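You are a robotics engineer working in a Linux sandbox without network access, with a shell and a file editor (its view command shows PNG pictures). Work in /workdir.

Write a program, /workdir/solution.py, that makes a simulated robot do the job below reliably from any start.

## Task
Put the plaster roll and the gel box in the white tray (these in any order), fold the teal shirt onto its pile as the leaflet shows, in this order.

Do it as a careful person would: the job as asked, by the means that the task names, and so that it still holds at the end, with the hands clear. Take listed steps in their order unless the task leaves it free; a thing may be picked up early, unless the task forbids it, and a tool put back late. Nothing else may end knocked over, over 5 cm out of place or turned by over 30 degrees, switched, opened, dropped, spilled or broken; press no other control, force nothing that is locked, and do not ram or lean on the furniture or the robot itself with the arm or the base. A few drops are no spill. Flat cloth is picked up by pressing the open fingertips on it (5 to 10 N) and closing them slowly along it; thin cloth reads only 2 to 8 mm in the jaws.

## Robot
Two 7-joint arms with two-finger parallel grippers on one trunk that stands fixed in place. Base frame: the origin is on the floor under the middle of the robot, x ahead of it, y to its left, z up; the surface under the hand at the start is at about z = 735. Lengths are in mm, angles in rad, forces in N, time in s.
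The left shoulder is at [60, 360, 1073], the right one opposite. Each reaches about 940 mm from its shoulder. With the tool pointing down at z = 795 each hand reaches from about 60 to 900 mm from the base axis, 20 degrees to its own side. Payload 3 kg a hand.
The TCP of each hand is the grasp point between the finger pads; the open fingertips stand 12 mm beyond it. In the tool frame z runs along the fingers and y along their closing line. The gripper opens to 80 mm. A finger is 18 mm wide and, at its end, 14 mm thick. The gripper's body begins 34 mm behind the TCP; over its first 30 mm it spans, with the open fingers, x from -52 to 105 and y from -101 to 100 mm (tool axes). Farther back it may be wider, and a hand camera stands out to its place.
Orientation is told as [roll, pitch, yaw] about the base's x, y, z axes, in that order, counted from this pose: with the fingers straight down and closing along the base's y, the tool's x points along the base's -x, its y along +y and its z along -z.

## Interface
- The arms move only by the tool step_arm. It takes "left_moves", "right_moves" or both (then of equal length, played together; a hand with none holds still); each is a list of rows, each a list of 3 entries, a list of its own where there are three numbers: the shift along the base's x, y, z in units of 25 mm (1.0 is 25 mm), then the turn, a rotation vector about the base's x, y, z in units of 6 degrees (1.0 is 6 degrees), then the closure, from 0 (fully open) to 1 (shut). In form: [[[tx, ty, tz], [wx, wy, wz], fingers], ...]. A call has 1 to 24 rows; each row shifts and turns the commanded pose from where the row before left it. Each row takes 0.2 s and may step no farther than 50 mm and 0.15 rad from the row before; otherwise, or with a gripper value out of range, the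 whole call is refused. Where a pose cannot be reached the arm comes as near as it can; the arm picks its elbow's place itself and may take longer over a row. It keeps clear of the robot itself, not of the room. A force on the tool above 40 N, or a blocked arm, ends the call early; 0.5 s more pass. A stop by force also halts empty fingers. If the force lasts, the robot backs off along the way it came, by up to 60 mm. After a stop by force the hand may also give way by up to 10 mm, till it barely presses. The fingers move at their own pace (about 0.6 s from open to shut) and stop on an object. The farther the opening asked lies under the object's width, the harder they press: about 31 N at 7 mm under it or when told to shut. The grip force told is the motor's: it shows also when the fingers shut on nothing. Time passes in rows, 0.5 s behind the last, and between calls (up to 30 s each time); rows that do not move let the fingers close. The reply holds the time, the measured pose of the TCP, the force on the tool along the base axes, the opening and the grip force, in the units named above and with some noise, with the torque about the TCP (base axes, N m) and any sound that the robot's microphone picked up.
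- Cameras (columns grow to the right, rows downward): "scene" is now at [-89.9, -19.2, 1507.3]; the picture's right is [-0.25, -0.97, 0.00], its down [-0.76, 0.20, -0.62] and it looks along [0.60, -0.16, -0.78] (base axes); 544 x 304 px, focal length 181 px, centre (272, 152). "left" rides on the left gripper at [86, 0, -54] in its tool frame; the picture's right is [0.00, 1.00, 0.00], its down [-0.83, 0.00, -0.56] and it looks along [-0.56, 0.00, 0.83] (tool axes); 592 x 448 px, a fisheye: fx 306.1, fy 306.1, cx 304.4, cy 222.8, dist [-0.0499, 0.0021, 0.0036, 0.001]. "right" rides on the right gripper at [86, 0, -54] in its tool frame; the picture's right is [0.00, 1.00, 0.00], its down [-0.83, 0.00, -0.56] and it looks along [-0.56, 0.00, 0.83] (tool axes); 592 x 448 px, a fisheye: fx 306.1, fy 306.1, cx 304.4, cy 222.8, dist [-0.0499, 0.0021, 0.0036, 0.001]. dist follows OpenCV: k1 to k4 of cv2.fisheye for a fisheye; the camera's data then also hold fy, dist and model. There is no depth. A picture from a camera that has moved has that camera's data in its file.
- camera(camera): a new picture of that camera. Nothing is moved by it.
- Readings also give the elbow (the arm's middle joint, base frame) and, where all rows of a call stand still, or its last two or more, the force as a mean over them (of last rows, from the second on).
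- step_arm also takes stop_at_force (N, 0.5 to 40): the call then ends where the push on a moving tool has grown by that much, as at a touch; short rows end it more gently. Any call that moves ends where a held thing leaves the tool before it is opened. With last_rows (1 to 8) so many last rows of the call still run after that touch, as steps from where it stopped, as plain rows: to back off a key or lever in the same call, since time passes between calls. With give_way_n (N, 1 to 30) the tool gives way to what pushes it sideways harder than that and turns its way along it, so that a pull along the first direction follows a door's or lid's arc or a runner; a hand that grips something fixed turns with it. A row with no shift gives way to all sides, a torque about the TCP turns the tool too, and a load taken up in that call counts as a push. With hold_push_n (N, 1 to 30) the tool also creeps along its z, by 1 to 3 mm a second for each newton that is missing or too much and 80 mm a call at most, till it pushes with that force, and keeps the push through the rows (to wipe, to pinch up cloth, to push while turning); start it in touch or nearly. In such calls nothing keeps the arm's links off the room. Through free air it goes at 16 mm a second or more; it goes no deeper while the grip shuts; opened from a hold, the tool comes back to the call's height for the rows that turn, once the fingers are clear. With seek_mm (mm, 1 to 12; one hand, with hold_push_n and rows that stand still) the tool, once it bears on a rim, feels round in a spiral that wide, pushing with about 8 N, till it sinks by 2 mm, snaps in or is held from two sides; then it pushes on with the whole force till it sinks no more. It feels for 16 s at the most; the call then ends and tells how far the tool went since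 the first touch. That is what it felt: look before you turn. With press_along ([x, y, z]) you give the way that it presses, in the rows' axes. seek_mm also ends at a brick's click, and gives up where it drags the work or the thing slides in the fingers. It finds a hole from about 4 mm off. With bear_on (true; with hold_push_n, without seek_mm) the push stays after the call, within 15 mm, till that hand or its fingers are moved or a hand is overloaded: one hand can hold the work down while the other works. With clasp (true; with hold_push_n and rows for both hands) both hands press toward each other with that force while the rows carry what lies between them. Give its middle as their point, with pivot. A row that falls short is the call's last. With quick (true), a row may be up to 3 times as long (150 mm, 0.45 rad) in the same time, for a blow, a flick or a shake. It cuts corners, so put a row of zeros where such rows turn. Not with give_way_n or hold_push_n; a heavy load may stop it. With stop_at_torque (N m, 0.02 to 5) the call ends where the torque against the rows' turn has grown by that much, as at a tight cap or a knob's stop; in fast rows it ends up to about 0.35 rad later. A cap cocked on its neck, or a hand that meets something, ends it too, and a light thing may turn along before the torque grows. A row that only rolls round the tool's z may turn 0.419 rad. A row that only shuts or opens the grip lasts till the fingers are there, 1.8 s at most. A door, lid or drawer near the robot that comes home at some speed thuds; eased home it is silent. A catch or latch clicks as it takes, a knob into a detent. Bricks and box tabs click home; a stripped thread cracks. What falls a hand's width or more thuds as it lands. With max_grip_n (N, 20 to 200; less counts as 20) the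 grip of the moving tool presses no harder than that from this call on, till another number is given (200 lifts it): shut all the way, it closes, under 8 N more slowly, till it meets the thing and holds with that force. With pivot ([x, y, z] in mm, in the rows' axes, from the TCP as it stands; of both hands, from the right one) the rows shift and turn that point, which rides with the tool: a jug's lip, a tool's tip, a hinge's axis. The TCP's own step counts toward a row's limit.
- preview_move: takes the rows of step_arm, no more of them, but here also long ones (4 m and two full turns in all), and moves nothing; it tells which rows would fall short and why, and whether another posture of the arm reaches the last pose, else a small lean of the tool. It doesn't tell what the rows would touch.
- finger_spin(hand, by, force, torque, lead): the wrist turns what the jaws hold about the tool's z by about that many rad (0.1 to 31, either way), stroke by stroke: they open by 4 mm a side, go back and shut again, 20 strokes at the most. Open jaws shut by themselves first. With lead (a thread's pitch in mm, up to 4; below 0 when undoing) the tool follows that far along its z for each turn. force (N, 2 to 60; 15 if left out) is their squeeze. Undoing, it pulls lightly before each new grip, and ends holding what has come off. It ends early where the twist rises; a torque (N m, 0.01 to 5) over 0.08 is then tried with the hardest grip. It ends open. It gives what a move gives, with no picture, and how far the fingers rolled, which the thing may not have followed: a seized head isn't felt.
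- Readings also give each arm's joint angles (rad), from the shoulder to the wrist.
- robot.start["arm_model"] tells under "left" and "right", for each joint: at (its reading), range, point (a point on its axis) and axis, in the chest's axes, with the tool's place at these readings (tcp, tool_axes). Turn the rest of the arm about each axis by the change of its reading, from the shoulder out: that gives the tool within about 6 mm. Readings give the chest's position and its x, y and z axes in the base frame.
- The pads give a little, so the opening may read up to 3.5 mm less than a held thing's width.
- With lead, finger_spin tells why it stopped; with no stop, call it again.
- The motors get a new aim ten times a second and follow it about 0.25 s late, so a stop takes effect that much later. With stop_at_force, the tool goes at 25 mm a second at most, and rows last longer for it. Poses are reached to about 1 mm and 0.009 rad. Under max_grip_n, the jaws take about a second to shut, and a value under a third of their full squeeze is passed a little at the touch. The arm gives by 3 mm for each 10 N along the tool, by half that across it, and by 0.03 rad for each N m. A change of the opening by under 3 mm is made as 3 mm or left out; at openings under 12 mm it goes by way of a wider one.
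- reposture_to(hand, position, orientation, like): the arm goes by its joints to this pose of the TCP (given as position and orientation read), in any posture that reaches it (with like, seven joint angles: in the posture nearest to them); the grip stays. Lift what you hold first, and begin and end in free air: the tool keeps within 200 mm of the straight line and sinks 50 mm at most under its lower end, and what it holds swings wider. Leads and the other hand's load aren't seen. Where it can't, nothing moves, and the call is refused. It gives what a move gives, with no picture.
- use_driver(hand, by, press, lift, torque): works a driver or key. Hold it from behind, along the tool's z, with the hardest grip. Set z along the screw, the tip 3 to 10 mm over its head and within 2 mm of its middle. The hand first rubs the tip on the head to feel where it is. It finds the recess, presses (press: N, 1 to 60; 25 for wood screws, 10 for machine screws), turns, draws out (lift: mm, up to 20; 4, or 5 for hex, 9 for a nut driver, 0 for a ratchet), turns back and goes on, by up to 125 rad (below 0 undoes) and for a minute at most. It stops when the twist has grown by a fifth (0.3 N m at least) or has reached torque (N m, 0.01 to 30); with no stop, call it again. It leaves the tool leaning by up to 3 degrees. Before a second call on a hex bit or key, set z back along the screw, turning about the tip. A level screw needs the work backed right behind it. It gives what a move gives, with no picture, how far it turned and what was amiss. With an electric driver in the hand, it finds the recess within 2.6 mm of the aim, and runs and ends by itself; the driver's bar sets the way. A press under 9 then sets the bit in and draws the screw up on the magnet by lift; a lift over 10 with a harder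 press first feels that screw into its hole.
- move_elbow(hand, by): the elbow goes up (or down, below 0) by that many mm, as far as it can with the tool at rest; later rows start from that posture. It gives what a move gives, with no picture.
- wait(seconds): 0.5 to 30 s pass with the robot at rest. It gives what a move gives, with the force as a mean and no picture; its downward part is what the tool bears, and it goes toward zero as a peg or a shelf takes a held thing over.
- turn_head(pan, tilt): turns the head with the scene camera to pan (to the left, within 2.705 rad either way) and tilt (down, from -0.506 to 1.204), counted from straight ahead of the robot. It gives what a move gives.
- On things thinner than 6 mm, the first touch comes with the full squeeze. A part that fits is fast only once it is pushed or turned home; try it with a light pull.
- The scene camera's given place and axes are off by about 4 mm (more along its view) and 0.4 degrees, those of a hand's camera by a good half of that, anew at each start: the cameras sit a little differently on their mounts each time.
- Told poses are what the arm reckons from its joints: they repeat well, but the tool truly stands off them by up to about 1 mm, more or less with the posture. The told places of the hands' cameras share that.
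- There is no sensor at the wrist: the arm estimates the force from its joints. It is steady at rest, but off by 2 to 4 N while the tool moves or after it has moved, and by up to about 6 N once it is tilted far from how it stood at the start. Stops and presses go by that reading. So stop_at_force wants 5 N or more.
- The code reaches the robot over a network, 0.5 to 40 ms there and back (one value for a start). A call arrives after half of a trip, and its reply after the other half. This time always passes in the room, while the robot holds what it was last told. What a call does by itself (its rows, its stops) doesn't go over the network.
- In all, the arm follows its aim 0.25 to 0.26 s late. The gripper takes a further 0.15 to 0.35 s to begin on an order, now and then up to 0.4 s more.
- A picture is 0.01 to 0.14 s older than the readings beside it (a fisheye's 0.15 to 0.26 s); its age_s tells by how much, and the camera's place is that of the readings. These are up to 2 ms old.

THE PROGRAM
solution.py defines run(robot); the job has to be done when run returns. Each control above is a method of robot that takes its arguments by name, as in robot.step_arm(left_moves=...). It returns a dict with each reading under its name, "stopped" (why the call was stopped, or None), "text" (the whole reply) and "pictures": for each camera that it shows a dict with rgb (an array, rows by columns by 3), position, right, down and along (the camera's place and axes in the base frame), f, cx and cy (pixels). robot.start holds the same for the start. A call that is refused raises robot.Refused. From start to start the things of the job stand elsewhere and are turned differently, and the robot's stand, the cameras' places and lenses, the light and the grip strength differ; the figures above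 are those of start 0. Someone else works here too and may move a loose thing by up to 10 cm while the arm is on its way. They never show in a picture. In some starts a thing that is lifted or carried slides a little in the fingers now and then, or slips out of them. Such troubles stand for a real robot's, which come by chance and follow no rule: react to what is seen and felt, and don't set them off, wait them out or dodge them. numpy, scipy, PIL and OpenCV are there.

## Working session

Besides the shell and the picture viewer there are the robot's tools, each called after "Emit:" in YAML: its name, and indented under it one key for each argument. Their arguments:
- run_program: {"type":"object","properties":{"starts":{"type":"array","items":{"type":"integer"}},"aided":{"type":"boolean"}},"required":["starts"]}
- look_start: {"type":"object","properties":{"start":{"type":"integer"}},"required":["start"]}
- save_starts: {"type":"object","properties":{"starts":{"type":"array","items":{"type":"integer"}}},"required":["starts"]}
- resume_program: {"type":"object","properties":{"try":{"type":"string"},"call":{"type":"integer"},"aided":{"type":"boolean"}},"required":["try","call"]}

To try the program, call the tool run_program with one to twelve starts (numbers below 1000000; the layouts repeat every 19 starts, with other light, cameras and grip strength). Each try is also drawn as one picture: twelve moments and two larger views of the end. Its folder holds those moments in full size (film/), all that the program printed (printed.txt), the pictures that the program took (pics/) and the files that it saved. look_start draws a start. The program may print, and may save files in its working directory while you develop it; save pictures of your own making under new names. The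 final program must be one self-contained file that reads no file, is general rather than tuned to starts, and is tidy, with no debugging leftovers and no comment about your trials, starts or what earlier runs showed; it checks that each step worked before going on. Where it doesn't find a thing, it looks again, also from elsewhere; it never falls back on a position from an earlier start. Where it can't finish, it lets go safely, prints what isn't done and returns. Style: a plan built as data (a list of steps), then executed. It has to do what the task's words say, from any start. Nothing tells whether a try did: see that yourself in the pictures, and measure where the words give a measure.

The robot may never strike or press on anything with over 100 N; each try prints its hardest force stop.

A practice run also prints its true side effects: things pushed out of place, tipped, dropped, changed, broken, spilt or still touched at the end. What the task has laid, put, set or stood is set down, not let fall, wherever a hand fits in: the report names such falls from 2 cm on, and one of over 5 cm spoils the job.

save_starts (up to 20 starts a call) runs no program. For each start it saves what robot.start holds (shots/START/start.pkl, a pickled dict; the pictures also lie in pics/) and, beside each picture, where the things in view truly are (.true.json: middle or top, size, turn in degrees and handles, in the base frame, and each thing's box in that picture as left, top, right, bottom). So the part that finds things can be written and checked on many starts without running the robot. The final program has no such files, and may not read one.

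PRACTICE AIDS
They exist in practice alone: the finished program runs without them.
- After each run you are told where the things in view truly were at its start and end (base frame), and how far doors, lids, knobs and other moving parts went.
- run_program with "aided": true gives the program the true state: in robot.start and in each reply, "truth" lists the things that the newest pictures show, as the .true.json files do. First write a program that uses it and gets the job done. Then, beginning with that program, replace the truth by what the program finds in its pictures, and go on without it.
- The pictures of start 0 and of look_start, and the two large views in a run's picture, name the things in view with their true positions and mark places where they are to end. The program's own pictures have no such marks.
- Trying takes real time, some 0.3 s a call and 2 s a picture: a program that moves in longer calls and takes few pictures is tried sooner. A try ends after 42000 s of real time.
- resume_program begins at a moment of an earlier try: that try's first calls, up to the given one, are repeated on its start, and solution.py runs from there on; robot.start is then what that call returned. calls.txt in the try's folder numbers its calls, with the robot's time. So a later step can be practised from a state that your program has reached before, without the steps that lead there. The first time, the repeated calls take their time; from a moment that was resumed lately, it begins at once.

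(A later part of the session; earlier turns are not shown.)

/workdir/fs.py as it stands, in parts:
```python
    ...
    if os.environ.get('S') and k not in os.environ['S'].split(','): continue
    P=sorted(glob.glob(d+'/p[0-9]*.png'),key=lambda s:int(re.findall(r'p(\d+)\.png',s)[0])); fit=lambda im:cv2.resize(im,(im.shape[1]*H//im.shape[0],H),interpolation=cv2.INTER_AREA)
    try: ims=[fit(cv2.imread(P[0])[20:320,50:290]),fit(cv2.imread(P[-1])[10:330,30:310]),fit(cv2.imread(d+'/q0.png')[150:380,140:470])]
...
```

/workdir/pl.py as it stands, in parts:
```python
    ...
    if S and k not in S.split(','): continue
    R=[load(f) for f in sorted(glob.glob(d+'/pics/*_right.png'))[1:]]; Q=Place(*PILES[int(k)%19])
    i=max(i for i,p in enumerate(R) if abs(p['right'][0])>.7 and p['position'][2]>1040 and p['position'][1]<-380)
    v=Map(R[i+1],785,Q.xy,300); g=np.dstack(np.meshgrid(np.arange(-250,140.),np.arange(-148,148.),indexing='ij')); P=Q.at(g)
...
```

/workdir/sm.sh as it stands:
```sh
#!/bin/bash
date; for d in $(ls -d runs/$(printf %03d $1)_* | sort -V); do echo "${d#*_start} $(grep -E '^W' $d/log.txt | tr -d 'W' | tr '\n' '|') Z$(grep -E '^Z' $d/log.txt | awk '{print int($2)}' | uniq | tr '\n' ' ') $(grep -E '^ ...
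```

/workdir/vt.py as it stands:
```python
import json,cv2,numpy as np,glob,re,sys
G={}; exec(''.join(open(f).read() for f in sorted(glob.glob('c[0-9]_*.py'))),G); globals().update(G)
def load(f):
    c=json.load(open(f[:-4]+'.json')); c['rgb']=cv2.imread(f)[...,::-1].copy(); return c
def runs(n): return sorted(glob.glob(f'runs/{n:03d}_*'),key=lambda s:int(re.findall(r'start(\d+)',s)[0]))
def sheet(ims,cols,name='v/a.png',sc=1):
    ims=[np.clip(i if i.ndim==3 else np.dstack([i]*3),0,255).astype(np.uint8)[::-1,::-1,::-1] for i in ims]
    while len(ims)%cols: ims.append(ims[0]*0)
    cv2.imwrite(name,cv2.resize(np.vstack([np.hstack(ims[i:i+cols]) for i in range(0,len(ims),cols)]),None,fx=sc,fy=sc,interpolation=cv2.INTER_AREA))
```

Emit:
run_program:
  starts: [342,347,338,350,343,359,358,335,355,327,360,354]
  aided: true

```text
start 342: the program ran to its end; ended at 233 s after 110 calls; force stops 0; side effects: none; picture: runs/033_start342/film.png
truly, at the start (base frame, mm): plaster roll middle [738.0, 117.0, 747.0], turned 5.0 degrees; shirt tray top [575.0, 210.0, 739.0], turned -83.0 degrees; gel box middle [467.0, 51.0, 748.0], turned -35.0 degrees; teal shirt middle [661.0, -200.0, 737.0], its own corners (two of the hem, then the upper outer ends) [[429.0, -367.0, 737.0], [430.0, -34.0, 737.0], [776.0, 52.0, 738.0], [776.0, -453.0, 738.0]], the middle of its top edge [864.0, -200.0, 737.0], 100% lying open; white tray middle [575.0, 210.0, 750.0], turned -83.0 degrees; red tape gun middle [589.0, 404.0, 764.0], turned 10.0 degrees; brown carton right wall middle [555.0, 610.0, 739.0], turned to 2.0 degrees (shut 90.0, open 0.0); brown carton right bottom flap middle [473.0, 610.0, 739.0], turned to -0.0 degrees (shut 90.0, open 0.0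); brown carton right top flap middle [638.0, 610.0, 739.0], turned to -0.0 degrees (shut 90.0, open 0.0); folded teal shirt middle [596.0, -560.0, 766.0], turned -97.0 degrees; brown carton back wall middle [555.0, 640.0, 746.0], turned to 178.0 degrees (shut 90.0, open 0.0); brown carton back bottom flap middle [469.0, 640.0, 746.0], turned to 0.0 degrees (shut 90.0, open 0.0); folded teal shirt middle [593.0, -574.0, 745.0], turned -99.0 degrees; brown carton back top flap middle [641.0, 640.0, 746.0], turned to 0.0 degrees (shut 90.0, open 0.0)
truly, at the end (base frame, mm): plaster roll middle [612.0, 211.0, 751.0], turned 11.0 degrees; shirt tray top [575.0, 210.0, 739.0], turned -83.0 degrees; gel box middle [540.0, 201.0, 752.0], turned -84.0 degrees; teal shirt middle [570.0, -548.0, 791.0], its own corners (two of the hem, then the upper outer ends) [[674.0, -521.0, 780.0], [643.0, -588.0, 781.0], [602.0, -500.0, 805.0], [579.0, -618.0, 789.0]], the middle of its top edge [699.0, -546.0, 788.0], 27% lying open; folded teal shirt middle [596.0, -560.0, 766.0], turned -97.0 degrees; folded teal shirt middle [593.0, -574.0, 745.0], turned -99.0 degrees; red tape gun middle [589.0, 404.0, 764.0], turned 10.0 degrees; white tray middle [575.0, 210.0, 750.0], turned -83.0 degrees; brown carton right bottom flap middle [473.0, 610.0, 739.0], turned to -0.0 degrees (shut 90.0, open 0.0); brown carton right wall middle [555.0, 610.0, 739.0], turned to 2.0 degrees (shut 90.0, open 0.0); brown carton back bottom flap middle [469.0, 640.0, 746.0], turned to 0.0 degrees (shut 90.0, open 0.0); brown carton back wall middle [555.0, 640.0, 746.0], turned to 178.0 degrees (shut 90.0, open 0.0)
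truly, parts that move: brown carton right wall turns from 90 (shut) to 0 (open) degrees: 2 at the start, 2 to 2 on the way, 2 at the end; brown carton right bottom flap turns from 90 (shut) to 0 (open) degrees: -0 at the start, -0 to -0 on the way, -0 at the end; brown carton right top flap turns from 90 (shut) to 0 (open) degrees: -0 at the start, -0 to -0 on the way, -0 at the end; brown carton back wall turns from 90 (shut) to 0 (open) degrees: 178 at the start, 178 to 178 on the way, 178 at the end; brown carton back bottom flap turns from 90 (shut) to 0 (open) degrees: 0 at the start, 0 to 0 on the way, 0 at the end; brown carton back top flap turns from 90 (shut) to 0 (open) degrees: 0 at the start, 0 to 0 on the way, 0 at the end
The roll and the box are in the tray, and the shirt lies folded on its pile.

start 347: the program ran to its end; ended at 230 s after 112 calls; force stops 0; side effects: none; picture: runs/033_start347/film.png
truly, at the start (base frame, mm): plaster roll middle [537.0, 46.0, 747.0], turned -126.0 degrees; shirt tray top [546.0, 180.0, 739.0], turned -86.0 degrees; gel box middle [766.0, 127.0, 748.0], turned -107.0 degrees; teal shirt middle [711.0, -200.0, 737.0], its own corners (two of the hem, then the upper outer ends) [[479.0, -367.0, 737.0], [480.0, -34.0, 737.0], [826.0, 52.0, 738.0], [826.0, -453.0, 738.0]], the middle of its top edge [914.0, -200.0, 737.0], 100% lying open; white tray middle [546.0, 180.0, 750.0], turned -86.0 degrees; red tape gun middle [639.0, 404.0, 764.0], turned 10.0 degrees; brown carton right bottom flap middle [523.0, 610.0, 739.0], turned to -0.0 degrees (shut 90.0, open 0.0); brown carton right wall middle [605.0, 610.0, 739.0], turned to 2.0 degrees (shut 90.0, open 0.0)
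truly, at the end (base frame, mm): plaster roll middle [583.0, 178.0, 751.0], turned -123.0 degrees; shirt tray top [546.0, 180.0, 739.0], turned -86.0 degrees; gel box middle [514.0, 171.0, 752.0], turned -87.0 degrees; teal shirt middle [607.0, -581.0, 790.0], its own corners (two of the hem, then the upper outer ends) [[695.0, -620.0, 782.0], [664.0, -661.0, 786.0], [623.0, -561.0, 789.0], [617.0, -633.0, 786.0]], the middle of its top edge [716.0, -632.0, 778.0], 27% lying open; folded teal shirt middle [639.0, -604.0, 766.0], turned -118.0 degrees; folded teal shirt middle [632.0, -606.0, 745.0], turned -120.0 degrees; white tray middle [546.0, 180.0, 750.0], turned -86.0 degrees; red tape gun middle [639.0, 404.0, 764.0], turned 10.0 degrees; brown carton right bottom flap middle [523.0, 610.0, 739.0], turned to -0.0 degrees (shut 90.0, open 0.0); brown carton back bottom flap middle [519.0, 640.0, 746.0], turned to 0.0 degrees (shut 90.0, open 0.0); brown carton right wall middle [605.0, 610.0, 739.0], turned to 2.0 degrees (shut 90.0, open 0.0)
truly, parts that move: brown carton right bottom flap turns from 90 (shut) to 0 (open) degrees: -0 at the start, -0 to -0 on the way, -0 at the end; brown carton right wall turns from 90 (shut) to 0 (open) degrees: 2 at the start, 2 to 2 on the way, 2 at the end; brown carton right top flap turns from 90 (shut) to 0 (open) degrees: -0 at the start, -0 to -0 on the way, -0 at the end; brown carton back bottom flap turns from 90 (shut) to 0 (open) degrees: 0 at the start, 0 to 0 on the way, 0 at the end
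Stopped: the shirt does not lie square on the pile.
Not done: see that the shirt lies square on the pile

start 338: the program ran to its end; ended at 214 s after 111 calls; force stops 0; side effects: none; picture: runs/033_start338/film.png
truly, at the start (base frame, mm): plaster roll middle [438.0, 90.0, 747.0], turned -83.0 degrees; shirt tray top [568.0, 236.0, 739.0], turned -85.0 degrees; gel box middle [533.0, 114.0, 748.0], turned -19.0 degrees; teal shirt middle [661.0, -150.0, 737.0], its own corners (two of the hem, then the upper outer ends) [[430.0, -317.0, 737.0], [430.0, 16.0, 737.0], [776.0, 102.0, 738.0], [776.0, -402.0, 738.0]], the middle of its top edge [864.0, -150.0, 737.0], 100% lying open; white tray middle [568.0, 236.0, 750.0], turned -85.0 degrees; red tape gun middle [589.0, 454.0, 764.0], turned 10.0 degrees; folded teal shirt middle [563.0, -511.0, 766.0], turned -98.0 degrees; brown carton right wall middle [555.0, 660.0, 739.0], turned to 2.0 degrees (shut 90.0, open 0.0); folded teal shirt middle [560.0, -525.0, 745.0], turned -101.0 degrees; brown carton right bottom flap middle [473.0, 660.0, 739.0], turned to -0.0 degrees (shut 90.0, open 0.0); brown carton right top flap middle [637.0, 660.0, 739.0], turned to -0.0 degrees (shut 90.0, open 0.0)
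truly, at the end (base frame, mm): plaster roll middle [607.0, 239.0, 751.0], turned -79.0 degrees; shirt tray top [568.0, 236.0, 739.0], turned -85.0 degrees; gel box middle [537.0, 231.0, 752.0], turned -85.0 degrees; teal shirt middle [529.0, -501.0, 792.0], its own corners (two of the hem, then the upper outer ends) [[626.0, -481.0, 781.0], [601.0, -535.0, 793.0], [551.0, -449.0, 797.0], [551.0, -559.0, 793.0]], the middle of its top edge [654.0, -510.0, 784.0], 27% lying open; folded teal shirt middle [563.0, -511.0, 766.0], turned -98.0 degrees; folded teal shirt middle [560.0, -525.0, 745.0], turned -101.0 degrees; white tray middle [568.0, 236.0, 750.0], turned -85.0 degrees; red tape gun middle [589.0, 454.0, 764.0], turned 10.0 degrees; brown carton right bottom flap middle [473.0, 660.0, 739.0], turned to -0.0 degrees (shut 90.0, open 0.0)
truly, parts that move: brown carton right wall turns from 90 (shut) to 0 (open) degrees: 2 at the start, 2 to 2 on the way, 2 at the end; brown carton right bottom flap turns from 90 (shut) to 0 (open) degrees: -0 at the start, -0 to -0 on the way, -0 at the end; brown carton right top flap turns from 90 (shut) to 0 (open) degrees: -0 at the start, -0 to -0 on the way, -0 at the end
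The roll and the box are in the tray, and the shirt lies folded on its pile.

start 350: the program ran to its end; ended at 211 s after 113 calls; force stops 0; side effects: none; picture: runs/033_start350/film.png
truly, at the start (base frame, mm): plaster roll middle [389.0, -2.0, 747.0], turned -107.0 degrees; shirt tray top [466.0, 133.0, 739.0], turned -75.0 degrees; gel box middle [484.0, 6.0, 748.0], turned -7.0 degrees; teal shirt middle [611.0, -250.0, 737.0], its own corners (two of the hem, then the upper outer ends) [[379.0, -417.0, 737.0], [380.0, -84.0, 737.0], [726.0, 2.0, 738.0], [726.0, -503.0, 738.0]], the middle of its top edge [814.0, -250.0, 737.0], 100% lying open; white tray middle [466.0, 133.0, 750.0], turned -75.0 degrees; red tape gun middle [539.0, 354.0, 764.0], turned 10.0 degrees; folded teal shirt middle [500.0, -582.0, 766.0], turned -95.0 degrees; folded teal shirt middle [498.0, -595.0, 745.0], turned -97.0 degrees
truly, at the end (base frame, mm): plaster roll middle [502.0, 146.0, 751.0], turned -122.0 degrees; shirt tray top [466.0, 133.0, 739.0], turned -75.0 degrees; gel box middle [435.0, 128.0, 752.0], turned -75.0 degrees; teal shirt middle [475.0, -578.0, 790.0], its own corners (two of the hem, then the upper outer ends) [[560.0, -550.0, 780.0], [540.0, -621.0, 782.0], [518.0, -545.0, 798.0], [494.0, -634.0, 794.0]], the middle of its top edge [607.0, -583.0, 778.0], 29% lying open; folded teal shirt middle [500.0, -582.0, 766.0], turned -95.0 degrees; folded teal shirt middle [498.0, -595.0, 745.0], turned -97.0 degrees; red tape gun middle [539.0, 354.0, 764.0], turned 10.0 degrees; white tray middle [466.0, 133.0, 750.0], turned -75.0 degrees; brown carton right bottom flap middle [423.0, 560.0, 739.0], turned to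 -0.0 degrees (shut 90.0, open 0.0); brown carton right wall middle [505.0, 560.0, 739.0], turned to 2.0 degrees (shut 90.0, open 0.0); brown carton back bottom flap middle [419.0, 590.0, 746.0], turned to 0.0 degrees (shut 90.0, open 0.0); brown carton back wall middle [505.0, 590.0, 746.0], turned to 178.0 degrees (shut 90.0, open 0.0); brown carton right top flap middle [588.0, 560.0, 739.0], turned to -0.0 degrees (shut 90.0, open 0.0); brown carton back top flap middle [591.0, 590.0, 746.0], turned to 0.0 degrees (shut 90.0, open 0.0)
truly, parts that move: brown carton right wall turns from 90 (shut) to 0 (open) degrees: 2 at the start, 2 to 2 on the way, 2 at the end; brown carton right bottom flap turns from 90 (shut) to 0 (open) degrees: -0 at the start, -0 to -0 on the way, -0 at the end; brown carton back wall turns from 90 (shut) to 0 (open) degrees: 178 at the start, 178 to 178 on the way, 178 at the end; brown carton back bottom flap turns from 90 (shut) to 0 (open) degrees: 0 at the start, 0 to 0 on the way, 0 at the end; brown carton right top flap turns from 90 (shut) to 0 (open) degrees: -0 at the start, -0 to -0 on the way, -0 at the end; brown carton back top flap turns from 90 (shut) to 0 (open) degrees: 0 at the start, 0 to 0 on the way, 0 at the end
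The roll and the box are in the tray, and the shirt lies folded on its pile.

start 343: the program ran to its end; ended at 224 s after 119 calls; force stops 0; side effects: none; picture: runs/033_start343/film.png
truly, at the start (base frame, mm): plaster roll middle [553.0, -22.0, 747.0], turned -94.0 degrees; shirt tray top [586.0, 110.0, 739.0], turned -88.0 degrees; gel box middle [543.0, -94.0, 748.0], turned 16.0 degrees; teal shirt middle [661.0, -300.0, 737.0], its own corners (two of the hem, then the upper outer ends) [[430.0, -467.0, 737.0], [430.0, -134.0, 737.0], [776.0, -48.0, 738.0], [776.0, -552.0, 738.0]], the middle of its top edge [864.0, -300.0, 737.0], 100% lying open; white tray middle [586.0, 110.0, 750.0], turned -88.0 degrees; red tape gun middle [589.0, 304.0, 764.0], turned 10.0 degrees; folded teal shirt middle [556.0, -722.0, 766.0], turned -77.0 degrees
truly, at the end (base frame, mm): plaster roll middle [623.0, 105.0, 751.0], turned -24.0 degrees; shirt tray top [586.0, 110.0, 739.0], turned -88.0 degrees; gel box middle [550.0, 99.0, 752.0], turned -88.0 degrees; teal shirt middle [530.0, -725.0, 791.0], its own corners (two of the hem, then the upper outer ends) [[615.0, -679.0, 785.0], [629.0, -731.0, 781.0], [536.0, -669.0, 798.0], [572.0, -780.0, 794.0]], the middle of its top edge [647.0, -684.0, 778.0], 26% lying open; folded teal shirt middle [556.0, -722.0, 766.0], turned -77.0 degrees; folded teal shirt middle [559.0, -724.0, 745.0], turned -80.0 degrees; red tape gun middle [589.0, 304.0, 764.0], turned 10.0 degrees; brown carton right bottom flap middle [473.0, 510.0, 739.0], turned to -0.0 degrees (shut 90.0, open 0.0); brown carton back bottom flap middle [469.0, 540.0, 746.0], turned to 0.0 degrees (shut 90.0, open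 0.0); brown carton right wall middle [555.0, 510.0, 739.0], turned to 2.0 degrees (shut 90.0, open 0.0); brown carton back wall middle [555.0, 540.0, 746.0], turned to 178.0 degrees (shut 90.0, open 0.0); white tray middle [586.0, 110.0, 750.0], turned -88.0 degrees; brown carton right top flap middle [637.0, 510.0, 739.0], turned to -0.0 degrees (shut 90.0, open 0.0); brown carton back top flap middle [641.0, 540.0, 746.0], turned to 0.0 degrees (shut 90.0, open 0.0)
truly, parts that move: brown carton back top flap turns from 90 (shut) to 0 (open) degrees: 0 at the start, 0 to 0 on the way, 0 at the end; brown carton back wall turns from 90 (shut) to 0 (open) degrees: 178 at the start, 178 to 178 on the way, 178 at the end; brown carton right wall turns from 90 (shut) to 0 (open) degrees: 2 at the start, 2 to 2 on the way, 2 at the end; brown carton right bottom flap turns from 90 (shut) to 0 (open) degrees: -0 at the start, -0 to -0 on the way, -0 at the end; brown carton back bottom flap turns from 90 (shut) to 0 (open) degrees: 0 at the start, 0 to 0 on the way, 0 at the end; brown carton right top flap turns from 90 (shut) to 0 (open) degrees: -0 at the start, -0 to -0 on the way, -0 at the end
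The roll and the box are in the tray, and the shirt lies folded on its pile.

start 359: the program ran to its end; ended at 214 s after 113 calls; force stops 0; side effects: none; picture: runs/033_start359/film.png
truly, at the start (base frame, mm): plaster roll middle [392.0, -26.0, 747.0], turned -53.0 degrees; shirt tray top [536.0, 88.0, 739.0], turned -97.0 degrees; gel box middle [488.0, -30.0, 748.0], turned -17.0 degrees; teal shirt middle [611.0, -300.0, 737.0], its own corners (two of the hem, then the upper outer ends) [[380.0, -467.0, 737.0], [380.0, -134.0, 737.0], [726.0, -48.0, 738.0], [726.0, -552.0, 738.0]], the middle of its top edge [814.0, -300.0, 737.0], 100% lying open; white tray middle [536.0, 88.0, 750.0], turned -97.0 degrees; red tape gun middle [539.0, 304.0, 764.0], turned 10.0 degrees; folded teal shirt middle [496.0, -729.0, 766.0], turned -93.0 degrees; folded teal shirt middle [494.0, -741.0, 745.0], turned -96.0 degrees
truly, at the end (base frame, mm): plaster roll middle [576.0, 81.0, 751.0], turned -60.0 degrees; shirt tray top [536.0, 88.0, 739.0], turned -97.0 degrees; gel box middle [507.0, 91.0, 752.0], turned -97.0 degrees; teal shirt middle [472.0, -722.0, 791.0], its own corners (two of the hem, then the upper outer ends) [[566.0, -707.0, 784.0], [550.0, -753.0, 784.0], [511.0, -682.0, 802.0], [508.0, -763.0, 789.0]], the middle of its top edge [596.0, -725.0, 778.0], 27% lying open; folded teal shirt middle [496.0, -729.0, 766.0], turned -93.0 degrees; folded teal shirt middle [494.0, -741.0, 745.0], turned -96.0 degrees; red tape gun middle [539.0, 304.0, 764.0], turned 10.0 degrees; brown carton right bottom flap middle [423.0, 510.0, 739.0], turned to -0.0 degrees (shut 90.0, open 0.0); brown carton right wall middle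 [505.0, 510.0, 739.0], turned to 2.0 degrees (shut 90.0, open 0.0); brown carton back bottom flap middle [419.0, 540.0, 746.0], turned to 0.0 degrees (shut 90.0, open 0.0); brown carton back wall middle [505.0, 540.0, 746.0], turned to 178.0 degrees (shut 90.0, open 0.0); brown carton right top flap middle [587.0, 510.0, 739.0], turned to -0.0 degrees (shut 90.0, open 0.0); brown carton back top flap middle [591.0, 540.0, 746.0], turned to 0.0 degrees (shut 90.0, open 0.0); white tray middle [536.0, 88.0, 750.0], turned -97.0 degrees
truly, parts that move: brown carton right top flap turns from 90 (shut) to 0 (open) degrees: -0 at the start, -0 to -0 on the way, -0 at the end; brown carton right wall turns from 90 (shut) to 0 (open) degrees: 2 at the start, 2 to 2 on the way, 2 at the end; brown carton right bottom flap turns from 90 (shut) to 0 (open) degrees: -0 at the start, -0 to -0 on the way, -0 at the end; brown carton back bottom flap turns from 90 (shut) to 0 (open) degrees: 0 at the start, 0 to 0 on the way, 0 at the end; brown carton back wall turns from 90 (shut) to 0 (open) degrees: 178 at the start, 178 to 178 on the way, 178 at the end; brown carton back top flap turns from 90 (shut) to 0 (open) degrees: 0 at the start, 0 to 0 on the way, 0 at the end
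The roll and the box are in the tray, and the shirt lies folded on its pile.

start 358: the program ran to its end; ended at 206 s after 111 calls; force stops 0; side effects: none; picture: runs/033_start358/film.png
truly, at the start (base frame, mm): plaster roll middle [383.0, -94.0, 747.0], turned -111.0 degrees; shirt tray top [539.0, 89.0, 739.0], turned -102.0 degrees; gel box middle [485.0, -40.0, 748.0], turned 19.0 degrees; teal shirt middle [611.0, -300.0, 737.0], its own corners (two of the hem, then the upper outer ends) [[379.0, -467.0, 737.0], [380.0, -134.0, 737.0], [726.0, -48.0, 738.0], [726.0, -553.0, 738.0]], the middle of its top edge [814.0, -300.0, 737.0], 100% lying open; white tray middle [539.0, 89.0, 750.0], turned -102.0 degrees; folded teal shirt middle [513.0, -670.0, 766.0], turned -104.0 degrees; red tape gun middle [539.0, 304.0, 764.0], turned 10.0 degrees; folded teal shirt middle [509.0, -680.0, 745.0], turned -106.0 degrees
truly, at the end (base frame, mm): plaster roll middle [577.0, 82.0, 751.0], turned -125.0 degrees; shirt tray top [539.0, 89.0, 739.0], turned -102.0 degrees; gel box middle [509.0, 98.0, 752.0], turned -103.0 degrees; teal shirt middle [491.0, -667.0, 791.0], its own corners (two of the hem, then the upper outer ends) [[589.0, -655.0, 780.0], [552.0, -691.0, 779.0], [528.0, -621.0, 794.0], [500.0, -720.0, 790.0]], the middle of its top edge [614.0, -704.0, 778.0], 27% lying open; folded teal shirt middle [510.0, -669.0, 766.0], turned -104.0 degrees; folded teal shirt middle [507.0, -679.0, 745.0], turned -106.0 degrees; red tape gun middle [539.0, 304.0, 764.0], turned 10.0 degrees; brown carton right bottom flap middle [423.0, 510.0, 739.0], turned to -0.0 degrees (shut 90.0, open 0.0); brown carton right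 wall middle [505.0, 510.0, 739.0], turned to 2.0 degrees (shut 90.0, open 0.0); brown carton back bottom flap middle [419.0, 540.0, 746.0], turned to 0.0 degrees (shut 90.0, open 0.0); brown carton back wall middle [505.0, 540.0, 746.0], turned to 178.0 degrees (shut 90.0, open 0.0); brown carton right top flap middle [588.0, 510.0, 739.0], turned to -0.0 degrees (shut 90.0, open 0.0); brown carton back top flap middle [591.0, 540.0, 746.0], turned to 0.0 degrees (shut 90.0, open 0.0); white tray middle [539.0, 89.0, 750.0], turned -102.0 degrees
truly, parts that move: brown carton right top flap turns from 90 (shut) to 0 (open) degrees: -0 at the start, -0 to -0 on the way, -0 at the end; brown carton right wall turns from 90 (shut) to 0 (open) degrees: 2 at the start, 2 to 2 on the way, 2 at the end; brown carton right bottom flap turns from 90 (shut) to 0 (open) degrees: -0 at the start, -0 to -0 on the way, -0 at the end; brown carton back wall turns from 90 (shut) to 0 (open) degrees: 178 at the start, 178 to 178 on the way, 178 at the end; brown carton back bottom flap turns from 90 (shut) to 0 (open) degrees: 0 at the start, 0 to 0 on the way, 0 at the end; brown carton back top flap turns from 90 (shut) to 0 (open) degrees: 0 at the start, 0 to 0 on the way, 0 at the end
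The roll and the box are in the tray, and the shirt lies folded on its pile.

start 335: the program ran to its end; ended at 205 s after 111 calls; force stops 0; side effects: none; picture: runs/033_start335/film.png
truly, at the start (base frame, mm): plaster roll middle [375.0, 3.0, 747.0], turned -103.0 degrees; shirt tray top [441.0, 122.0, 739.0], turned -98.0 degrees; gel box middle [503.0, -16.0, 748.0], turned 3.0 degrees; teal shirt middle [611.0, -250.0, 737.0], its own corners (two of the hem, then the upper outer ends) [[379.0, -417.0, 737.0], [380.0, -84.0, 737.0], [726.0, 2.0, 738.0], [726.0, -503.0, 738.0]], the middle of its top edge [814.0, -250.0, 737.0], 100% lying open; white tray middle [441.0, 122.0, 750.0], turned -98.0 degrees; red tape gun middle [539.0, 354.0, 764.0], turned 10.0 degrees; folded teal shirt middle [536.0, -660.0, 766.0], turned -76.0 degrees; folded teal shirt middle [538.0, -662.0, 745.0], turned -79.0 degrees
truly, at the end (base frame, mm): plaster roll middle [478.0, 118.0, 751.0], turned -151.0 degrees; shirt tray top [441.0, 121.0, 739.0], turned -98.0 degrees; gel box middle [411.0, 129.0, 752.0], turned -98.0 degrees; teal shirt middle [515.0, -671.0, 791.0], its own corners (two of the hem, then the upper outer ends) [[593.0, -642.0, 785.0], [610.0, -681.0, 784.0], [527.0, -610.0, 797.0], [542.0, -706.0, 791.0]], the middle of its top edge [634.0, -646.0, 782.0], 27% lying open; folded teal shirt middle [536.0, -660.0, 766.0], turned -76.0 degrees; folded teal shirt middle [538.0, -662.0, 745.0], turned -79.0 degrees; red tape gun middle [539.0, 354.0, 764.0], turned 10.0 degrees; white tray middle [441.0, 121.0, 750.0], turned -98.0 degrees; brown carton right bottom flap middle [423.0, 560.0, 739.0], turned to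 -0.0 degrees (shut 90.0, open 0.0); brown carton right wall middle [505.0, 560.0, 739.0], turned to 2.0 degrees (shut 90.0, open 0.0); brown carton back bottom flap middle [419.0, 590.0, 746.0], turned to 0.0 degrees (shut 90.0, open 0.0); brown carton back wall middle [505.0, 590.0, 746.0], turned to 178.0 degrees (shut 90.0, open 0.0); brown carton right top flap middle [588.0, 560.0, 739.0], turned to -0.0 degrees (shut 90.0, open 0.0); brown carton back top flap middle [591.0, 590.0, 746.0], turned to 0.0 degrees (shut 90.0, open 0.0)
truly, parts that move: brown carton right bottom flap turns from 90 (shut) to 0 (open) degrees: -0 at the start, -0 to -0 on the way, -0 at the end; brown carton right wall turns from 90 (shut) to 0 (open) degrees: 2 at the start, 2 to 2 on the way, 2 at the end; brown carton back bottom flap turns from 90 (shut) to 0 (open) degrees: 0 at the start, 0 to 0 on the way, 0 at the end; brown carton back wall turns from 90 (shut) to 0 (open) degrees: 178 at the start, 178 to 178 on the way, 178 at the end; brown carton right top flap turns from 90 (shut) to 0 (open) degrees: -0 at the start, -0 to -0 on the way, -0 at the end; brown carton back top flap turns from 90 (shut) to 0 (open) degrees: 0 at the start, 0 to 0 on the way, 0 at the end
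The roll and the box are in the tray, and the shirt lies folded on its pile.

start 355: the program ran to its end; ended at 238 s after 123 calls; force stops 0; side effects: none; picture: runs/033_start355/film.png
truly, at the start (base frame, mm): plaster roll middle [391.0, 202.0, 747.0], turned -87.0 degrees; shirt tray top [445.0, 320.0, 739.0], turned -94.0 degrees; gel box middle [498.0, 169.0, 748.0], turned -9.0 degrees; teal shirt middle [611.0, -100.0, 737.0], its own corners (two of the hem, then the upper outer ends) [[379.0, -267.0, 737.0], [380.0, 66.0, 737.0], [726.0, 152.0, 738.0], [726.0, -353.0, 738.0]], the middle of its top edge [814.0, -100.0, 737.0], 100% lying open; red tape gun middle [539.0, 504.0, 764.0], turned 10.0 degrees; white tray middle [445.0, 320.0, 750.0], turned -94.0 degrees; brown carton right wall middle [505.0, 710.0, 739.0], turned to 2.0 degrees (shut 90.0, open 0.0); brown carton right top flap middle [588.0, 710.0, 739.0], turned to -0.0 degrees (shut 90.0, open 0.0); brown carton right bottom flap middle [423.0, 710.0, 739.0], turned to -0.0 degrees (shut 90.0, open 0.0)
truly, at the end (base frame, mm): plaster roll middle [488.0, 317.0, 751.0], turned 39.0 degrees; shirt tray top [445.0, 320.0, 739.0], turned -94.0 degrees; gel box middle [416.0, 324.0, 752.0], turned -94.0 degrees; teal shirt middle [480.0, -516.0, 790.0], its own corners (two of the hem, then the upper outer ends) [[579.0, -481.0, 781.0], [564.0, -551.0, 783.0], [497.0, -454.0, 800.0], [514.0, -563.0, 789.0]], the middle of its top edge [604.0, -503.0, 784.0], 27% lying open; folded teal shirt middle [515.0, -518.0, 766.0], turned -86.0 degrees; folded teal shirt middle [517.0, -525.0, 745.0], turned -88.0 degrees; white tray middle [445.0, 320.0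, 750.0], turned -94.0 degrees; red tape gun middle [539.0, 504.0, 764.0], turned 10.0 degrees
truly, parts that move: brown carton right wall turns from 90 (shut) to 0 (open) degrees: 2 at the start, 2 to 2 on the way, 2 at the end; brown carton right top flap turns from 90 (shut) to 0 (open) degrees: -0 at the start, -0 to -0 on the way, -0 at the end; brown carton right bottom flap turns from 90 (shut) to 0 (open) degrees: -0 at the start, -0 to -0 on the way, -0 at the end; brown carton back wall turns from 90 (shut) to 0 (open) degrees: 178 at the start, 178 to 178 on the way, 178 at the end; brown carton back bottom flap turns from 90 (shut) to 0 (open) degrees: 0 at the start, 0 to 0 on the way, 0 at the end; brown carton back top flap turns from 90 (shut) to 0 (open) degrees: 0 at the start, 0 to 0 on the way, 0 at the end
The roll and the box are in the tray, and the shirt lies folded on its pile.

start 327: the program ran to its end; ended at 201 s after 109 calls; force stops 0; side effects: none; picture: runs/033_start327/film.png
truly, at the start (base frame, mm): plaster roll middle [493.0, 25.0, 747.0], turned -103.0 degrees; shirt tray top [590.0, 201.0, 739.0], turned -119.0 degrees; gel box middle [577.0, 31.0, 748.0], turned 0.0 degrees; teal shirt middle [661.0, -200.0, 737.0], its own corners (two of the hem, then the upper outer ends) [[429.0, -367.0, 737.0], [430.0, -34.0, 737.0], [776.0, 52.0, 738.0], [776.0, -453.0, 738.0]], the middle of its top edge [864.0, -200.0, 737.0], 100% lying open; white tray middle [590.0, 201.0, 750.0], turned -119.0 degrees; red tape gun middle [589.0, 404.0, 764.0], turned 10.0 degrees; folded teal shirt middle [558.0, -556.0, 766.0], turned -88.0 degrees; folded teal shirt middle [557.0, -564.0, 745.0], turned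 -90.0 degrees
truly, at the end (base frame, mm): plaster roll middle [622.0, 179.0, 751.0], turned -132.0 degrees; shirt tray top [590.0, 201.0, 739.0], turned -119.0 degrees; gel box middle [566.0, 215.0, 752.0], turned -119.0 degrees; teal shirt middle [533.0, -554.0, 791.0], its own corners (two of the hem, then the upper outer ends) [[627.0, -513.0, 782.0], [616.0, -583.0, 785.0], [562.0, -508.0, 800.0], [559.0, -602.0, 786.0]], the middle of its top edge [654.0, -550.0, 778.0], 27% lying open; folded teal shirt middle [558.0, -556.0, 766.0], turned -88.0 degrees; folded teal shirt middle [557.0, -564.0, 745.0], turned -90.0 degrees; red tape gun middle [589.0, 404.0, 764.0], turned 10.0 degrees; white tray middle [590.0, 201.0, 750.0], turned -119.0 degrees; brown carton right bottom flap middle [473.0, 610.0, 739.0], turned to -0.0 degrees (shut 90.0, open 0.0); brown carton right wall middle [555.0, 610.0, 739.0], turned to 2.0 degrees (shut 90.0, open 0.0); brown carton back bottom flap middle [469.0, 640.0, 746.0], turned to 0.0 degrees (shut 90.0, open 0.0); brown carton back wall middle [555.0, 640.0, 746.0], turned to 178.0 degrees (shut 90.0, open 0.0)
truly, parts that move: brown carton right top flap turns from 90 (shut) to 0 (open) degrees: -0 at the start, -0 to -0 on the way, -0 at the end; brown carton right wall turns from 90 (shut) to 0 (open) degrees: 2 at the start, 2 to 2 on the way, 2 at the end; brown carton back wall turns from 90 (shut) to 0 (open) degrees: 178 at the start, 178 to 178 on the way, 178 at the end; brown carton back top flap turns from 90 (shut) to 0 (open) degrees: 0 at the start, 0 to 0 on the way, 0 at the end; brown carton back bottom flap turns from 90 (shut) to 0 (open) degrees: 0 at the start, 0 to 0 on the way, 0 at the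 end; brown carton right bottom flap turns from 90 (shut) to 0 (open) degrees: -0 at the start, -0 to -0 on the way, -0 at the end
The roll and the box are in the tray, and the shirt lies folded on its pile.

start 360: the program ran to its end; ended at 206 s after 110 calls; force stops 0; side effects: none; picture: runs/033_start360/film.png
truly, at the start (base frame, mm): plaster roll middle [550.0, 55.0, 747.0], turned -92.0 degrees; shirt tray top [594.0, 188.0, 739.0], turned -63.0 degrees; gel box middle [648.0, 34.0, 748.0], turned 1.0 degrees; teal shirt middle [711.0, -200.0, 737.0], its own corners (two of the hem, then the upper outer ends) [[479.0, -367.0, 737.0], [480.0, -34.0, 737.0], [826.0, 52.0, 738.0], [826.0, -453.0, 738.0]], the middle of its top edge [914.0, -200.0, 737.0], 100% lying open; white tray middle [594.0, 188.0, 750.0], turned -63.0 degrees; red tape gun middle [639.0, 404.0, 764.0], turned 10.0 degrees; folded teal shirt middle [620.0, -598.0, 766.0], turned -98.0 degrees
truly, at the end (base frame, mm): plaster roll middle [628.0, 209.0, 751.0], turned -4.0 degrees; shirt tray top [594.0, 188.0, 739.0], turned -63.0 degrees; gel box middle [565.0, 174.0, 752.0], turned -63.0 degrees; teal shirt middle [599.0, -591.0, 791.0], its own corners (two of the hem, then the upper outer ends) [[677.0, -559.0, 785.0], [667.0, -645.0, 784.0], [634.0, -541.0, 806.0], [619.0, -649.0, 798.0]], the middle of its top edge [729.0, -586.0, 778.0], 28% lying open; folded teal shirt middle [620.0, -598.0, 766.0], turned -98.0 degrees; folded teal shirt middle [617.0, -612.0, 745.0], turned -100.0 degrees; white tray middle [594.0, 188.0, 750.0], turned -63.0 degrees; red tape gun middle [639.0, 404.0, 764.0], turned 10.0 degrees; brown carton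 right bottom flap middle [523.0, 610.0, 739.0], turned to -0.0 degrees (shut 90.0, open 0.0); brown carton back bottom flap middle [519.0, 640.0, 746.0], turned to 0.0 degrees (shut 90.0, open 0.0); brown carton right wall middle [605.0, 610.0, 739.0], turned to 2.0 degrees (shut 90.0, open 0.0)
truly, parts that move: brown carton right wall turns from 90 (shut) to 0 (open) degrees: 2 at the start, 2 to 2 on the way, 2 at the end; brown carton back wall turns from 90 (shut) to 0 (open) degrees: 178 at the start, 178 to 178 on the way, 178 at the end; brown carton back top flap turns from 90 (shut) to 0 (open) degrees: 0 at the start, 0 to 0 on the way, 0 at the end; brown carton back bottom flap turns from 90 (shut) to 0 (open) degrees: 0 at the start, 0 to 0 on the way, 0 at the end; brown carton right bottom flap turns from 90 (shut) to 0 (open) degrees: -0 at the start, -0 to -0 on the way, -0 at the end
The roll and the box are in the tray, and the shirt lies folded on its pile.

start 354: the program ran to its end; ended at 218 s after 115 calls; force stops 0; side effects: none; picture: runs/033_start354/film.png
truly, at the start (base frame, mm): plaster roll middle [375.0, 4.0, 747.0], turned -103.0 degrees; shirt tray top [441.0, 122.0, 739.0], turned -98.0 degrees; gel box middle [503.0, -16.0, 748.0], turned 3.0 degrees; teal shirt middle [611.0, -250.0, 737.0], its own corners (two of the hem, then the upper outer ends) [[380.0, -417.0, 737.0], [380.0, -84.0, 737.0], [726.0, 2.0, 738.0], [726.0, -502.0, 738.0]], the middle of its top edge [814.0, -250.0, 737.0], 100% lying open; white tray middle [441.0, 122.0, 750.0], turned -98.0 degrees; red tape gun middle [539.0, 354.0, 764.0], turned 10.0 degrees
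truly, at the end (base frame, mm): plaster roll middle [478.0, 113.0, 751.0], turned -151.0 degrees; shirt tray top [441.0, 122.0, 739.0], turned -98.0 degrees; gel box middle [408.0, 122.0, 752.0], turned -98.0 degrees; teal shirt middle [537.0, -657.0, 795.0], its own corners (two of the hem, then the upper outer ends) [[614.0, -606.0, 798.0], [628.0, -699.0, 780.0], [548.0, -605.0, 807.0], [551.0, -705.0, 785.0]], the middle of its top edge [657.0, -619.0, 766.0], 24% lying open; folded teal shirt middle [536.0, -660.0, 766.0], turned -76.0 degrees; folded teal shirt middle [538.0, -662.0, 745.0], turned -79.0 degrees; red tape gun middle [539.0, 354.0, 764.0], turned 10.0 degrees; white tray middle [441.0, 122.0, 750.0], turned -98.0 degrees; brown carton right bottom flap middle [423.0, 560.0, 739.0], turned to -0.0 degrees (shut 90.0, open 0.0); brown carton right wall middle [505.0, 560.0, 739.0], turned to 2.0 degrees (shut 90.0, open 0.0); brown carton back bottom flap middle [419.0, 590.0, 746.0], turned to 0.0 degrees (shut 90.0, open 0.0); brown carton back wall middle [505.0, 590.0, 746.0], turned to 178.0 degrees (shut 90.0, open 0.0); brown carton right top flap middle [587.0, 560.0, 739.0], turned to -0.0 degrees (shut 90.0, open 0.0); brown carton back top flap middle [591.0, 590.0, 746.0], turned to 0.0 degrees (shut 90.0, open 0.0)
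truly, parts that move: brown carton right bottom flap turns from 90 (shut) to 0 (open) degrees: -0 at the start, -0 to -0 on the way, -0 at the end; brown carton right wall turns from 90 (shut) to 0 (open) degrees: 2 at the start, 2 to 2 on the way, 2 at the end; brown carton back bottom flap turns from 90 (shut) to 0 (open) degrees: 0 at the start, 0 to 0 on the way, 0 at the end; brown carton back wall turns from 90 (shut) to 0 (open) degrees: 178 at the start, 178 to 178 on the way, 178 at the end; brown carton right top flap turns from 90 (shut) to 0 (open) degrees: -0 at the start, -0 to -0 on the way, -0 at the end; brown carton back top flap turns from 90 (shut) to 0 (open) degrees: 0 at the start, 0 to 0 on the way, 0 at the end
Stopped: the shirt does not lie square on the pile.
Not done: see that the shirt lies square on the pile
```

```bash
cd /workdir && ./sm.sh 33; python3 top.py 33; grep -H '^B top' runs/033_start*/log.txt | awk -F: '{print $1,$2}' | sed 's/runs.033_start//;s/.log.txt//;s/corners//;s/,//g;s/pile moved.*//' | awk '{c[$1]++; if(c[$1]==1) print}'
```

```text
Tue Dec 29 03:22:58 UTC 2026
327  4.5 2.8| 2.1 3.8| 7.0 4.2| 9.1| 75.6| 76.3| 75.6| Z743 761 767 771 1035 820 815  L [89 91 90 92 87] R [105 102 96 92 84]  -109 110 -102 96   [[90 -75] [96 80] [-111 99] [-122 -88]] neck [96 3] hem [[70 41] [57 -29]]  [0 -2]
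335  4.0 4.4| 4.0 3.3| 6.6 6.8| 9.9| 75.9| 75.5| 75.5| Z743 759 764 773 1034 821 813  L [84 88 87 88 84] R [93 99 98 97 92]  -106 112 -93 92   [[100 -90] [105 56] [-110 91] [-112 -98]] neck [98 -10] hem [[60 4] [67 -38]]  [1 -1]
338  3.6 5.0| 3.1 5.4| 6.0 3.9| 10.7| 76.0| 76.3| 75.9| Z743 754 769 773 1032 820 814  L [93 95 93 86 78] R [86 90 93 93 91]  -109 107 -90 91   [[90 81] [-128 86] [-124 -90] [92 -64]] neck [90 14] hem [[58 38] [41 -18]]  [-1 -3]
342  3.3 3.6| 3.6 3.3| 5.9 5.0| 9.6| 75.9| 76.6| 76.2| Z743 756 769 778 1039 822 814  L [92 93 91 90 83] R [86 90 88 82 76]  -104 108 -89 89   [[109 79] [-115 94] [-118 -79] [105 -44]] neck [101 26] hem [[73 48] [50 -22]]  [-1 -3]
343  3.6 2.1| 3.4 4.0| 6.3 6.3| 10.5| 76.0| 75.6| 75.6| Z743 742 766 761 777 1032 826 816  L [91 92 90 88 82] R [84 89 87 84 85]  -105 105 -89 89   [[103 -63] [106 72] [-121 88] [-111 -88]] neck [97 17] hem [[67 29] [69 -25]]  [-1 -2]
347  2.6 2.2| 3.2 3.2| 6.3 4.2| 10.0| 76.0| 75.5| 75.7| Z743 769 778 772 1042 814 809  L [99 96 92 88 79] R [78 88 88 85 80]  -108 102 -90 89   [[99 61] [-123 99] [-130 -84] [78 -67]] neck [81 11] hem [[57 12] [49 -39]]  [0 -3]
350  3.4 4.2| 3.4 3.4| 4.9 3.4| 9.1| 75.7| 76.4| 75.9| Z743 766 767 1035 818 812  L [88 91 91 90 88] R [94 96 95 91 87]  -112 117 -94 94   [[107 74] [-113 97] [-123 -90] [108 -70]] neck [107 8] hem [[57 37] [43 -35]]  [-2 -1]
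354  3.5 2.9| 3.7 2.9| 6.4 4.8| 6.4| 75.9| 75.7| 75.9| Z743 756 763 771 1033 830 823  L [94 96 96 95 92] R [89 91 91 85 76]  -108 110 -92 92   [[125 -67] [138 39] [-72 94] [-75 -84]] neck [127 11] hem [[89 34] [80 -60]]  [-0 -4]
355  3.8 4.3| 4.3 4.1| 6.0 4.1| 11.3| 75.4| 76.3| 75.8| Z743 765 769 780 1036 817 813  L [92 92 91 87 83] R [84 90 90 89 80]  -109 108 -93 92   [[80 -75] [90 78] [-118 101] [-132 -82]] neck [90 9] hem [[66 32] [47 -36]]  [-0 -3]
358  3.6 3.0| 3.2 3.4| 6.8 4.6| 8.7| 75.4| 75.4| 76.0| Z743 742 754 765 766 1032 819 814  L [97 94 90 85 82] R [90 93 92 91 84]  -108 116 -93 93   [[115 62] [-103 91] [-113 -94] [112 -67]] neck [109 -9] hem [[73 33] [46 -11]]  [-3 -0]
359  4.1 4.1| 3.1 4.1| 6.3 4.9| 10.4| 75.0| 75.5| 75.5| Z743 763 764 780 1036 821 814  L [94 98 99 98 95] R [85 88 85 80 91]  -107 113 -93 92   [[112 65] [-114 96] [-117 -79] [95 -73]] neck [100 9] hem [[69 26] [55 -21]]  [-1 -3]
360  4.0 3.6| 3.6 3.6| 7.6 3.3| 8.9| 76.2| 76.2| 75.2| Z743 753 758 775 1035 822 817  L [95 97 95 93 90] R [92 95 93 90 85]  -114 117 -96 96   [[103 69] [-112 94] [-114 -91] [118 -51]] neck [106 27] hem [[51 47] [53 -40]]  [-0 -1]
start343/log.txt:! stopped 13.3 stopped in row 5 (left hand): the held thing left the tool; the commanded pose is now the measured one
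327 B top 820.0  [[96 -62] [97 73] [-107 98] [-119 -89]] neck [97 3] hem [[68 40] [58 -26]] 
335 B top 821.0  [[104 -62] [101 53] [-108 92] [-105 -95]] neck [99 12] hem [[57 3] [67 -24]] 
338 B top 820.0  [[91 79] [-125 84] [-121 -90] [92 -62]] neck [91 13] hem [[58 37] [41 -17]] 
342 B top 822.0  [[108 67] [-112 91] [-117 -80] [105 -44]] neck [100 19] hem [[69 42] [51 -22]] 
343 B top 826.0  [[101 -64] [105 64] [-116 85] [-109 -89]] neck [97 12] hem [[67 24] [68 -26]] 
347 B top 814.0  [[98 59] [-120 96] [-129 -84] [83 -61]] neck [80 9] hem [[54 9] [50 -36]] 
350 B top 818.0  [[109 65] [-110 94] [-119 -92] [109 -72]] neck [107 7] hem [[57 35] [45 -35]] 
354 B top 830.0  [[118 -63] [139 41] [-71 94] [-71 -81]] neck [120 19] hem [[89 32] [80 -55]] 
355 B top 817.0  [[107 56] [-111 100] [-130 -83] [87 -73]] neck [91 4] hem [[66 30] [46 -35]] 
358 B top 819.0  [[113 61] [-101 88] [-111 -94] [115 -58]] neck [112 -5] hem [[74 32] [46 -10]] 
359 B top 821.0  [[113 51] [-112 93] [-115 -81] [100 -58]] neck [95 -2] hem [[68 22] [55 -19]] 
360 B top 822.0  [[112 57] [-108 91] [-111 -93] [119 -49]] neck [108 25] hem [[54 43] [54 -40]] 
```

View /workdir/v/a.png

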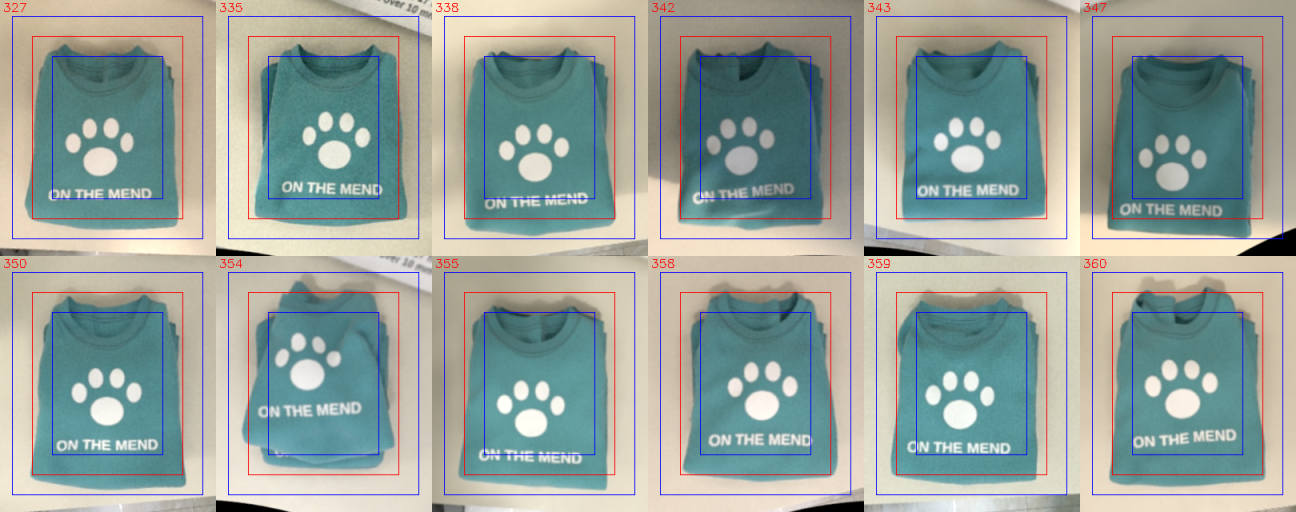

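```bash
cd /workdir && for d in runs/033_start*; do echo ${d#*start} $(grep ext $d/log.txt | sed 's/.*ext//;s/\.0//g'| tr -d ',[]' | tr '\n' '|') $(grep '^paw' $d/log.txt | tail -1); done; python3 - <<'E'
from vt import *
rows=[]
for run,k in((33,354),(26,354),(33,347),(33,358)):
    d=f'runs/{run:03d}_start{k}'; F=sorted(glob.glob(d+'/pics/*_right.png'))[1:]; R=[load(f) for f in F]
    i=max(i for i,p in enumerate(R) if abs(p['right'][0])>.7 and p['position'][2]>1040 and p['position'][1]<-380 and abs(p['right'][2])<.4)
    a=cv2.resize(R[i]['rgb'],(296,224),interpolation=cv2.INTER_AREA)[...,::-1]
    pk=cv2.resize(cv2.imread(sorted(glob.glob(d+'/p[0-9]*.png'))[0]),(224,224),interpolation=cv2.INTER_AREA)
    im=np.hstack([pk,a]); im=np.clip(255*(im/np.percentile(im,97))**.7,0,255).astype(np.uint8).copy(); cv2.putText(im,f'{run} {k}',(3,14),0,.5,(0,0,255),1); rows.append(im)
cv2.imwrite('v/a.png',np.vstack([np.hstack(rows[:2]),np.hstack(rows[2:])]))
E
for r in 033_start354 026_start354 033_start347; do grep -B3 -A3 -E '^W [0-9.]+$' runs/$r/log.txt | head -7 | cut -c1-90; done; grep -n "" runs/033_start354/calls.txt | sed -n '72,90p' | awk -F: '{printf "%s; ", $2}'
```

```text
327 -109 110 -102 96| -122 95 -86 93| paw [562.2, -547.3, 1.7, 803.0]
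335 -106 112 -93 92| -118 97 -96 84| paw [551.0, -667.4, 11.3, 800.7]
338 -109 107 -90 91| -131 89 -91 88| paw [561.0, -501.2, -5.6, 806.0]
342 -104 108 -89 89| -121 97 -82 91| paw [605.1, -537.0, -1.9, 801.6]
343 -105 105 -89 89| -117 95 -88 83| paw [558.3, -712.4, 14.5, 793.6]
347 -108 102 -90 89| -129 87 -84 92| paw [635.1, -581.6, -29.6, 797.3]
350 -112 117 -94 94| -125 105 -89 93| paw [516.5, -578.2, -5.1, 805.8]
354 -108 110 -92 92| -102 119 -85 94| paw [585.1, -627.6, 11.9, 791.9]
355 -109 108 -93 92| -130 88 -83 94| paw [509.9, -507.4, 2.1, 797.9]
358 -108 116 -93 93| -119 105 -96 85| paw [528.9, -679.6, -14.0, 807.6]
359 -107 113 -93 92| -122 98 -83 91| paw [505.1, -716.8, -4.7, 804.5]
360 -114 117 -96 96| -121 113 -92 92| paw [644.5, -592.2, -5.5, 816.7]
Z 771.0 {'centre': [648.0, -166.0, 747.0], 'corners': [[765.0, -92.0, 742.0], [559.0, -67.
  m 143.1 3 r[587,-160,763] F[0,0,2] w79.6 q[0.4,0.6,-0.0,0.1,-1.2] real 1948
  m 146.6 13 r[625,-163,755] F[-2,0,7] w6.4 q[0.4,0.7,-0.0,0.1,-1.2] real 2156
W 6.4
  m 149.6 12 r[774,-172,1010] F[0,1,1] w6.4 q[0.3,0.7,-0.0,0.0,-1.3] real 2309
  m 154.7 23 r[688,-619,1012] F[0,0,1] w6.2 q[0.1,0.4,-0.6,0.5,0.6] real 2556
Z 1033.0 {'centre': [690.0, -620.0, 935.0], 'corners': [[763.0, -664.0, 1006.0], [706.0, -
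Z 772.0 {'centre': [646.0, -173.0, 747.0], 'corners': [[766.0, -249.0, 738.0], [760.0, -99
  m 145.9 3 r[586,-171,763] F[-1,1,3] w79.6 q[0.4,0.6,-0.0,0.1,-1.3] real 1999
  m 149.9 13 r[623,-171,755] F[-2,1,6] w9.0 q[0.4,0.7,-0.0,0.0,-1.3] real 2234
W 9.0
  m 152.8 12 r[772,-172,1010] F[1,2,0] w9.0 q[0.3,0.7,-0.0,0.0,-1.3] real 2529
  m 158.0 23 r[688,-619,1012] F[-1,2,0] w8.6 q[0.1,0.4,-0.6,0.5,0.6] real 3682
Z 1037.0 {'centre': [688.0, -619.0, 957.0], 'corners': [[763.0, -652.0, 1005.0], [712.0, -
Z 772.0 {'centre': [707.0, -74.0, 748.0], 'corners': [[831.0, -142.0, 740.0], [812.0, 10.0
  m 152.5 3 r[647,-80,763] F[-1,0,0] w80.1 q[0.3,0.8,0.2,-0.2,-1.1] real 2144
  m 156.5 13 r[684,-74,756] F[-2,-2,10] w10.0 q[0.3,0.9,0.2,-0.2,-1.2] real 2370
W 10.0
  m 159.2 11 r[783,-61,1008] F[-1,-1,-1] w9.9 q[0.3,0.9,0.2,-0.2,-1.3] real 2534
  m 164.6 24 r[776,-628,1012] F[-1,-1,-1] w9.5 q[-0.1,0.6,-0.4,0.4,1.2] real 2977
  m 166.1 5 r[776,-674,1012] F[-2,0,0] w9.5 q[-0.1,0.7,-0.5,0.4,1.5] real 3146
72 130.4 s step_arm; 73 130.4 s camera; 74 134.4 s step_arm; 75 134.4 s camera; 76 138.4 s step_arm; 77 138.4 s camera; 78 142.0 s step_arm; 79 142.0 s camera; 80 143.1 s step_arm; 81 146.6 s step_arm; 82 149.6 s step_arm; 83 154.7 s step_arm; 84 154.7 s camera; 85 158.9 s step_arm; 86 159.8 s step_arm; 87 163.9 s step_arm; 88 168.1 s step_arm; 89 169.7 s reposture_to; 90 169.7 s camera; 
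```

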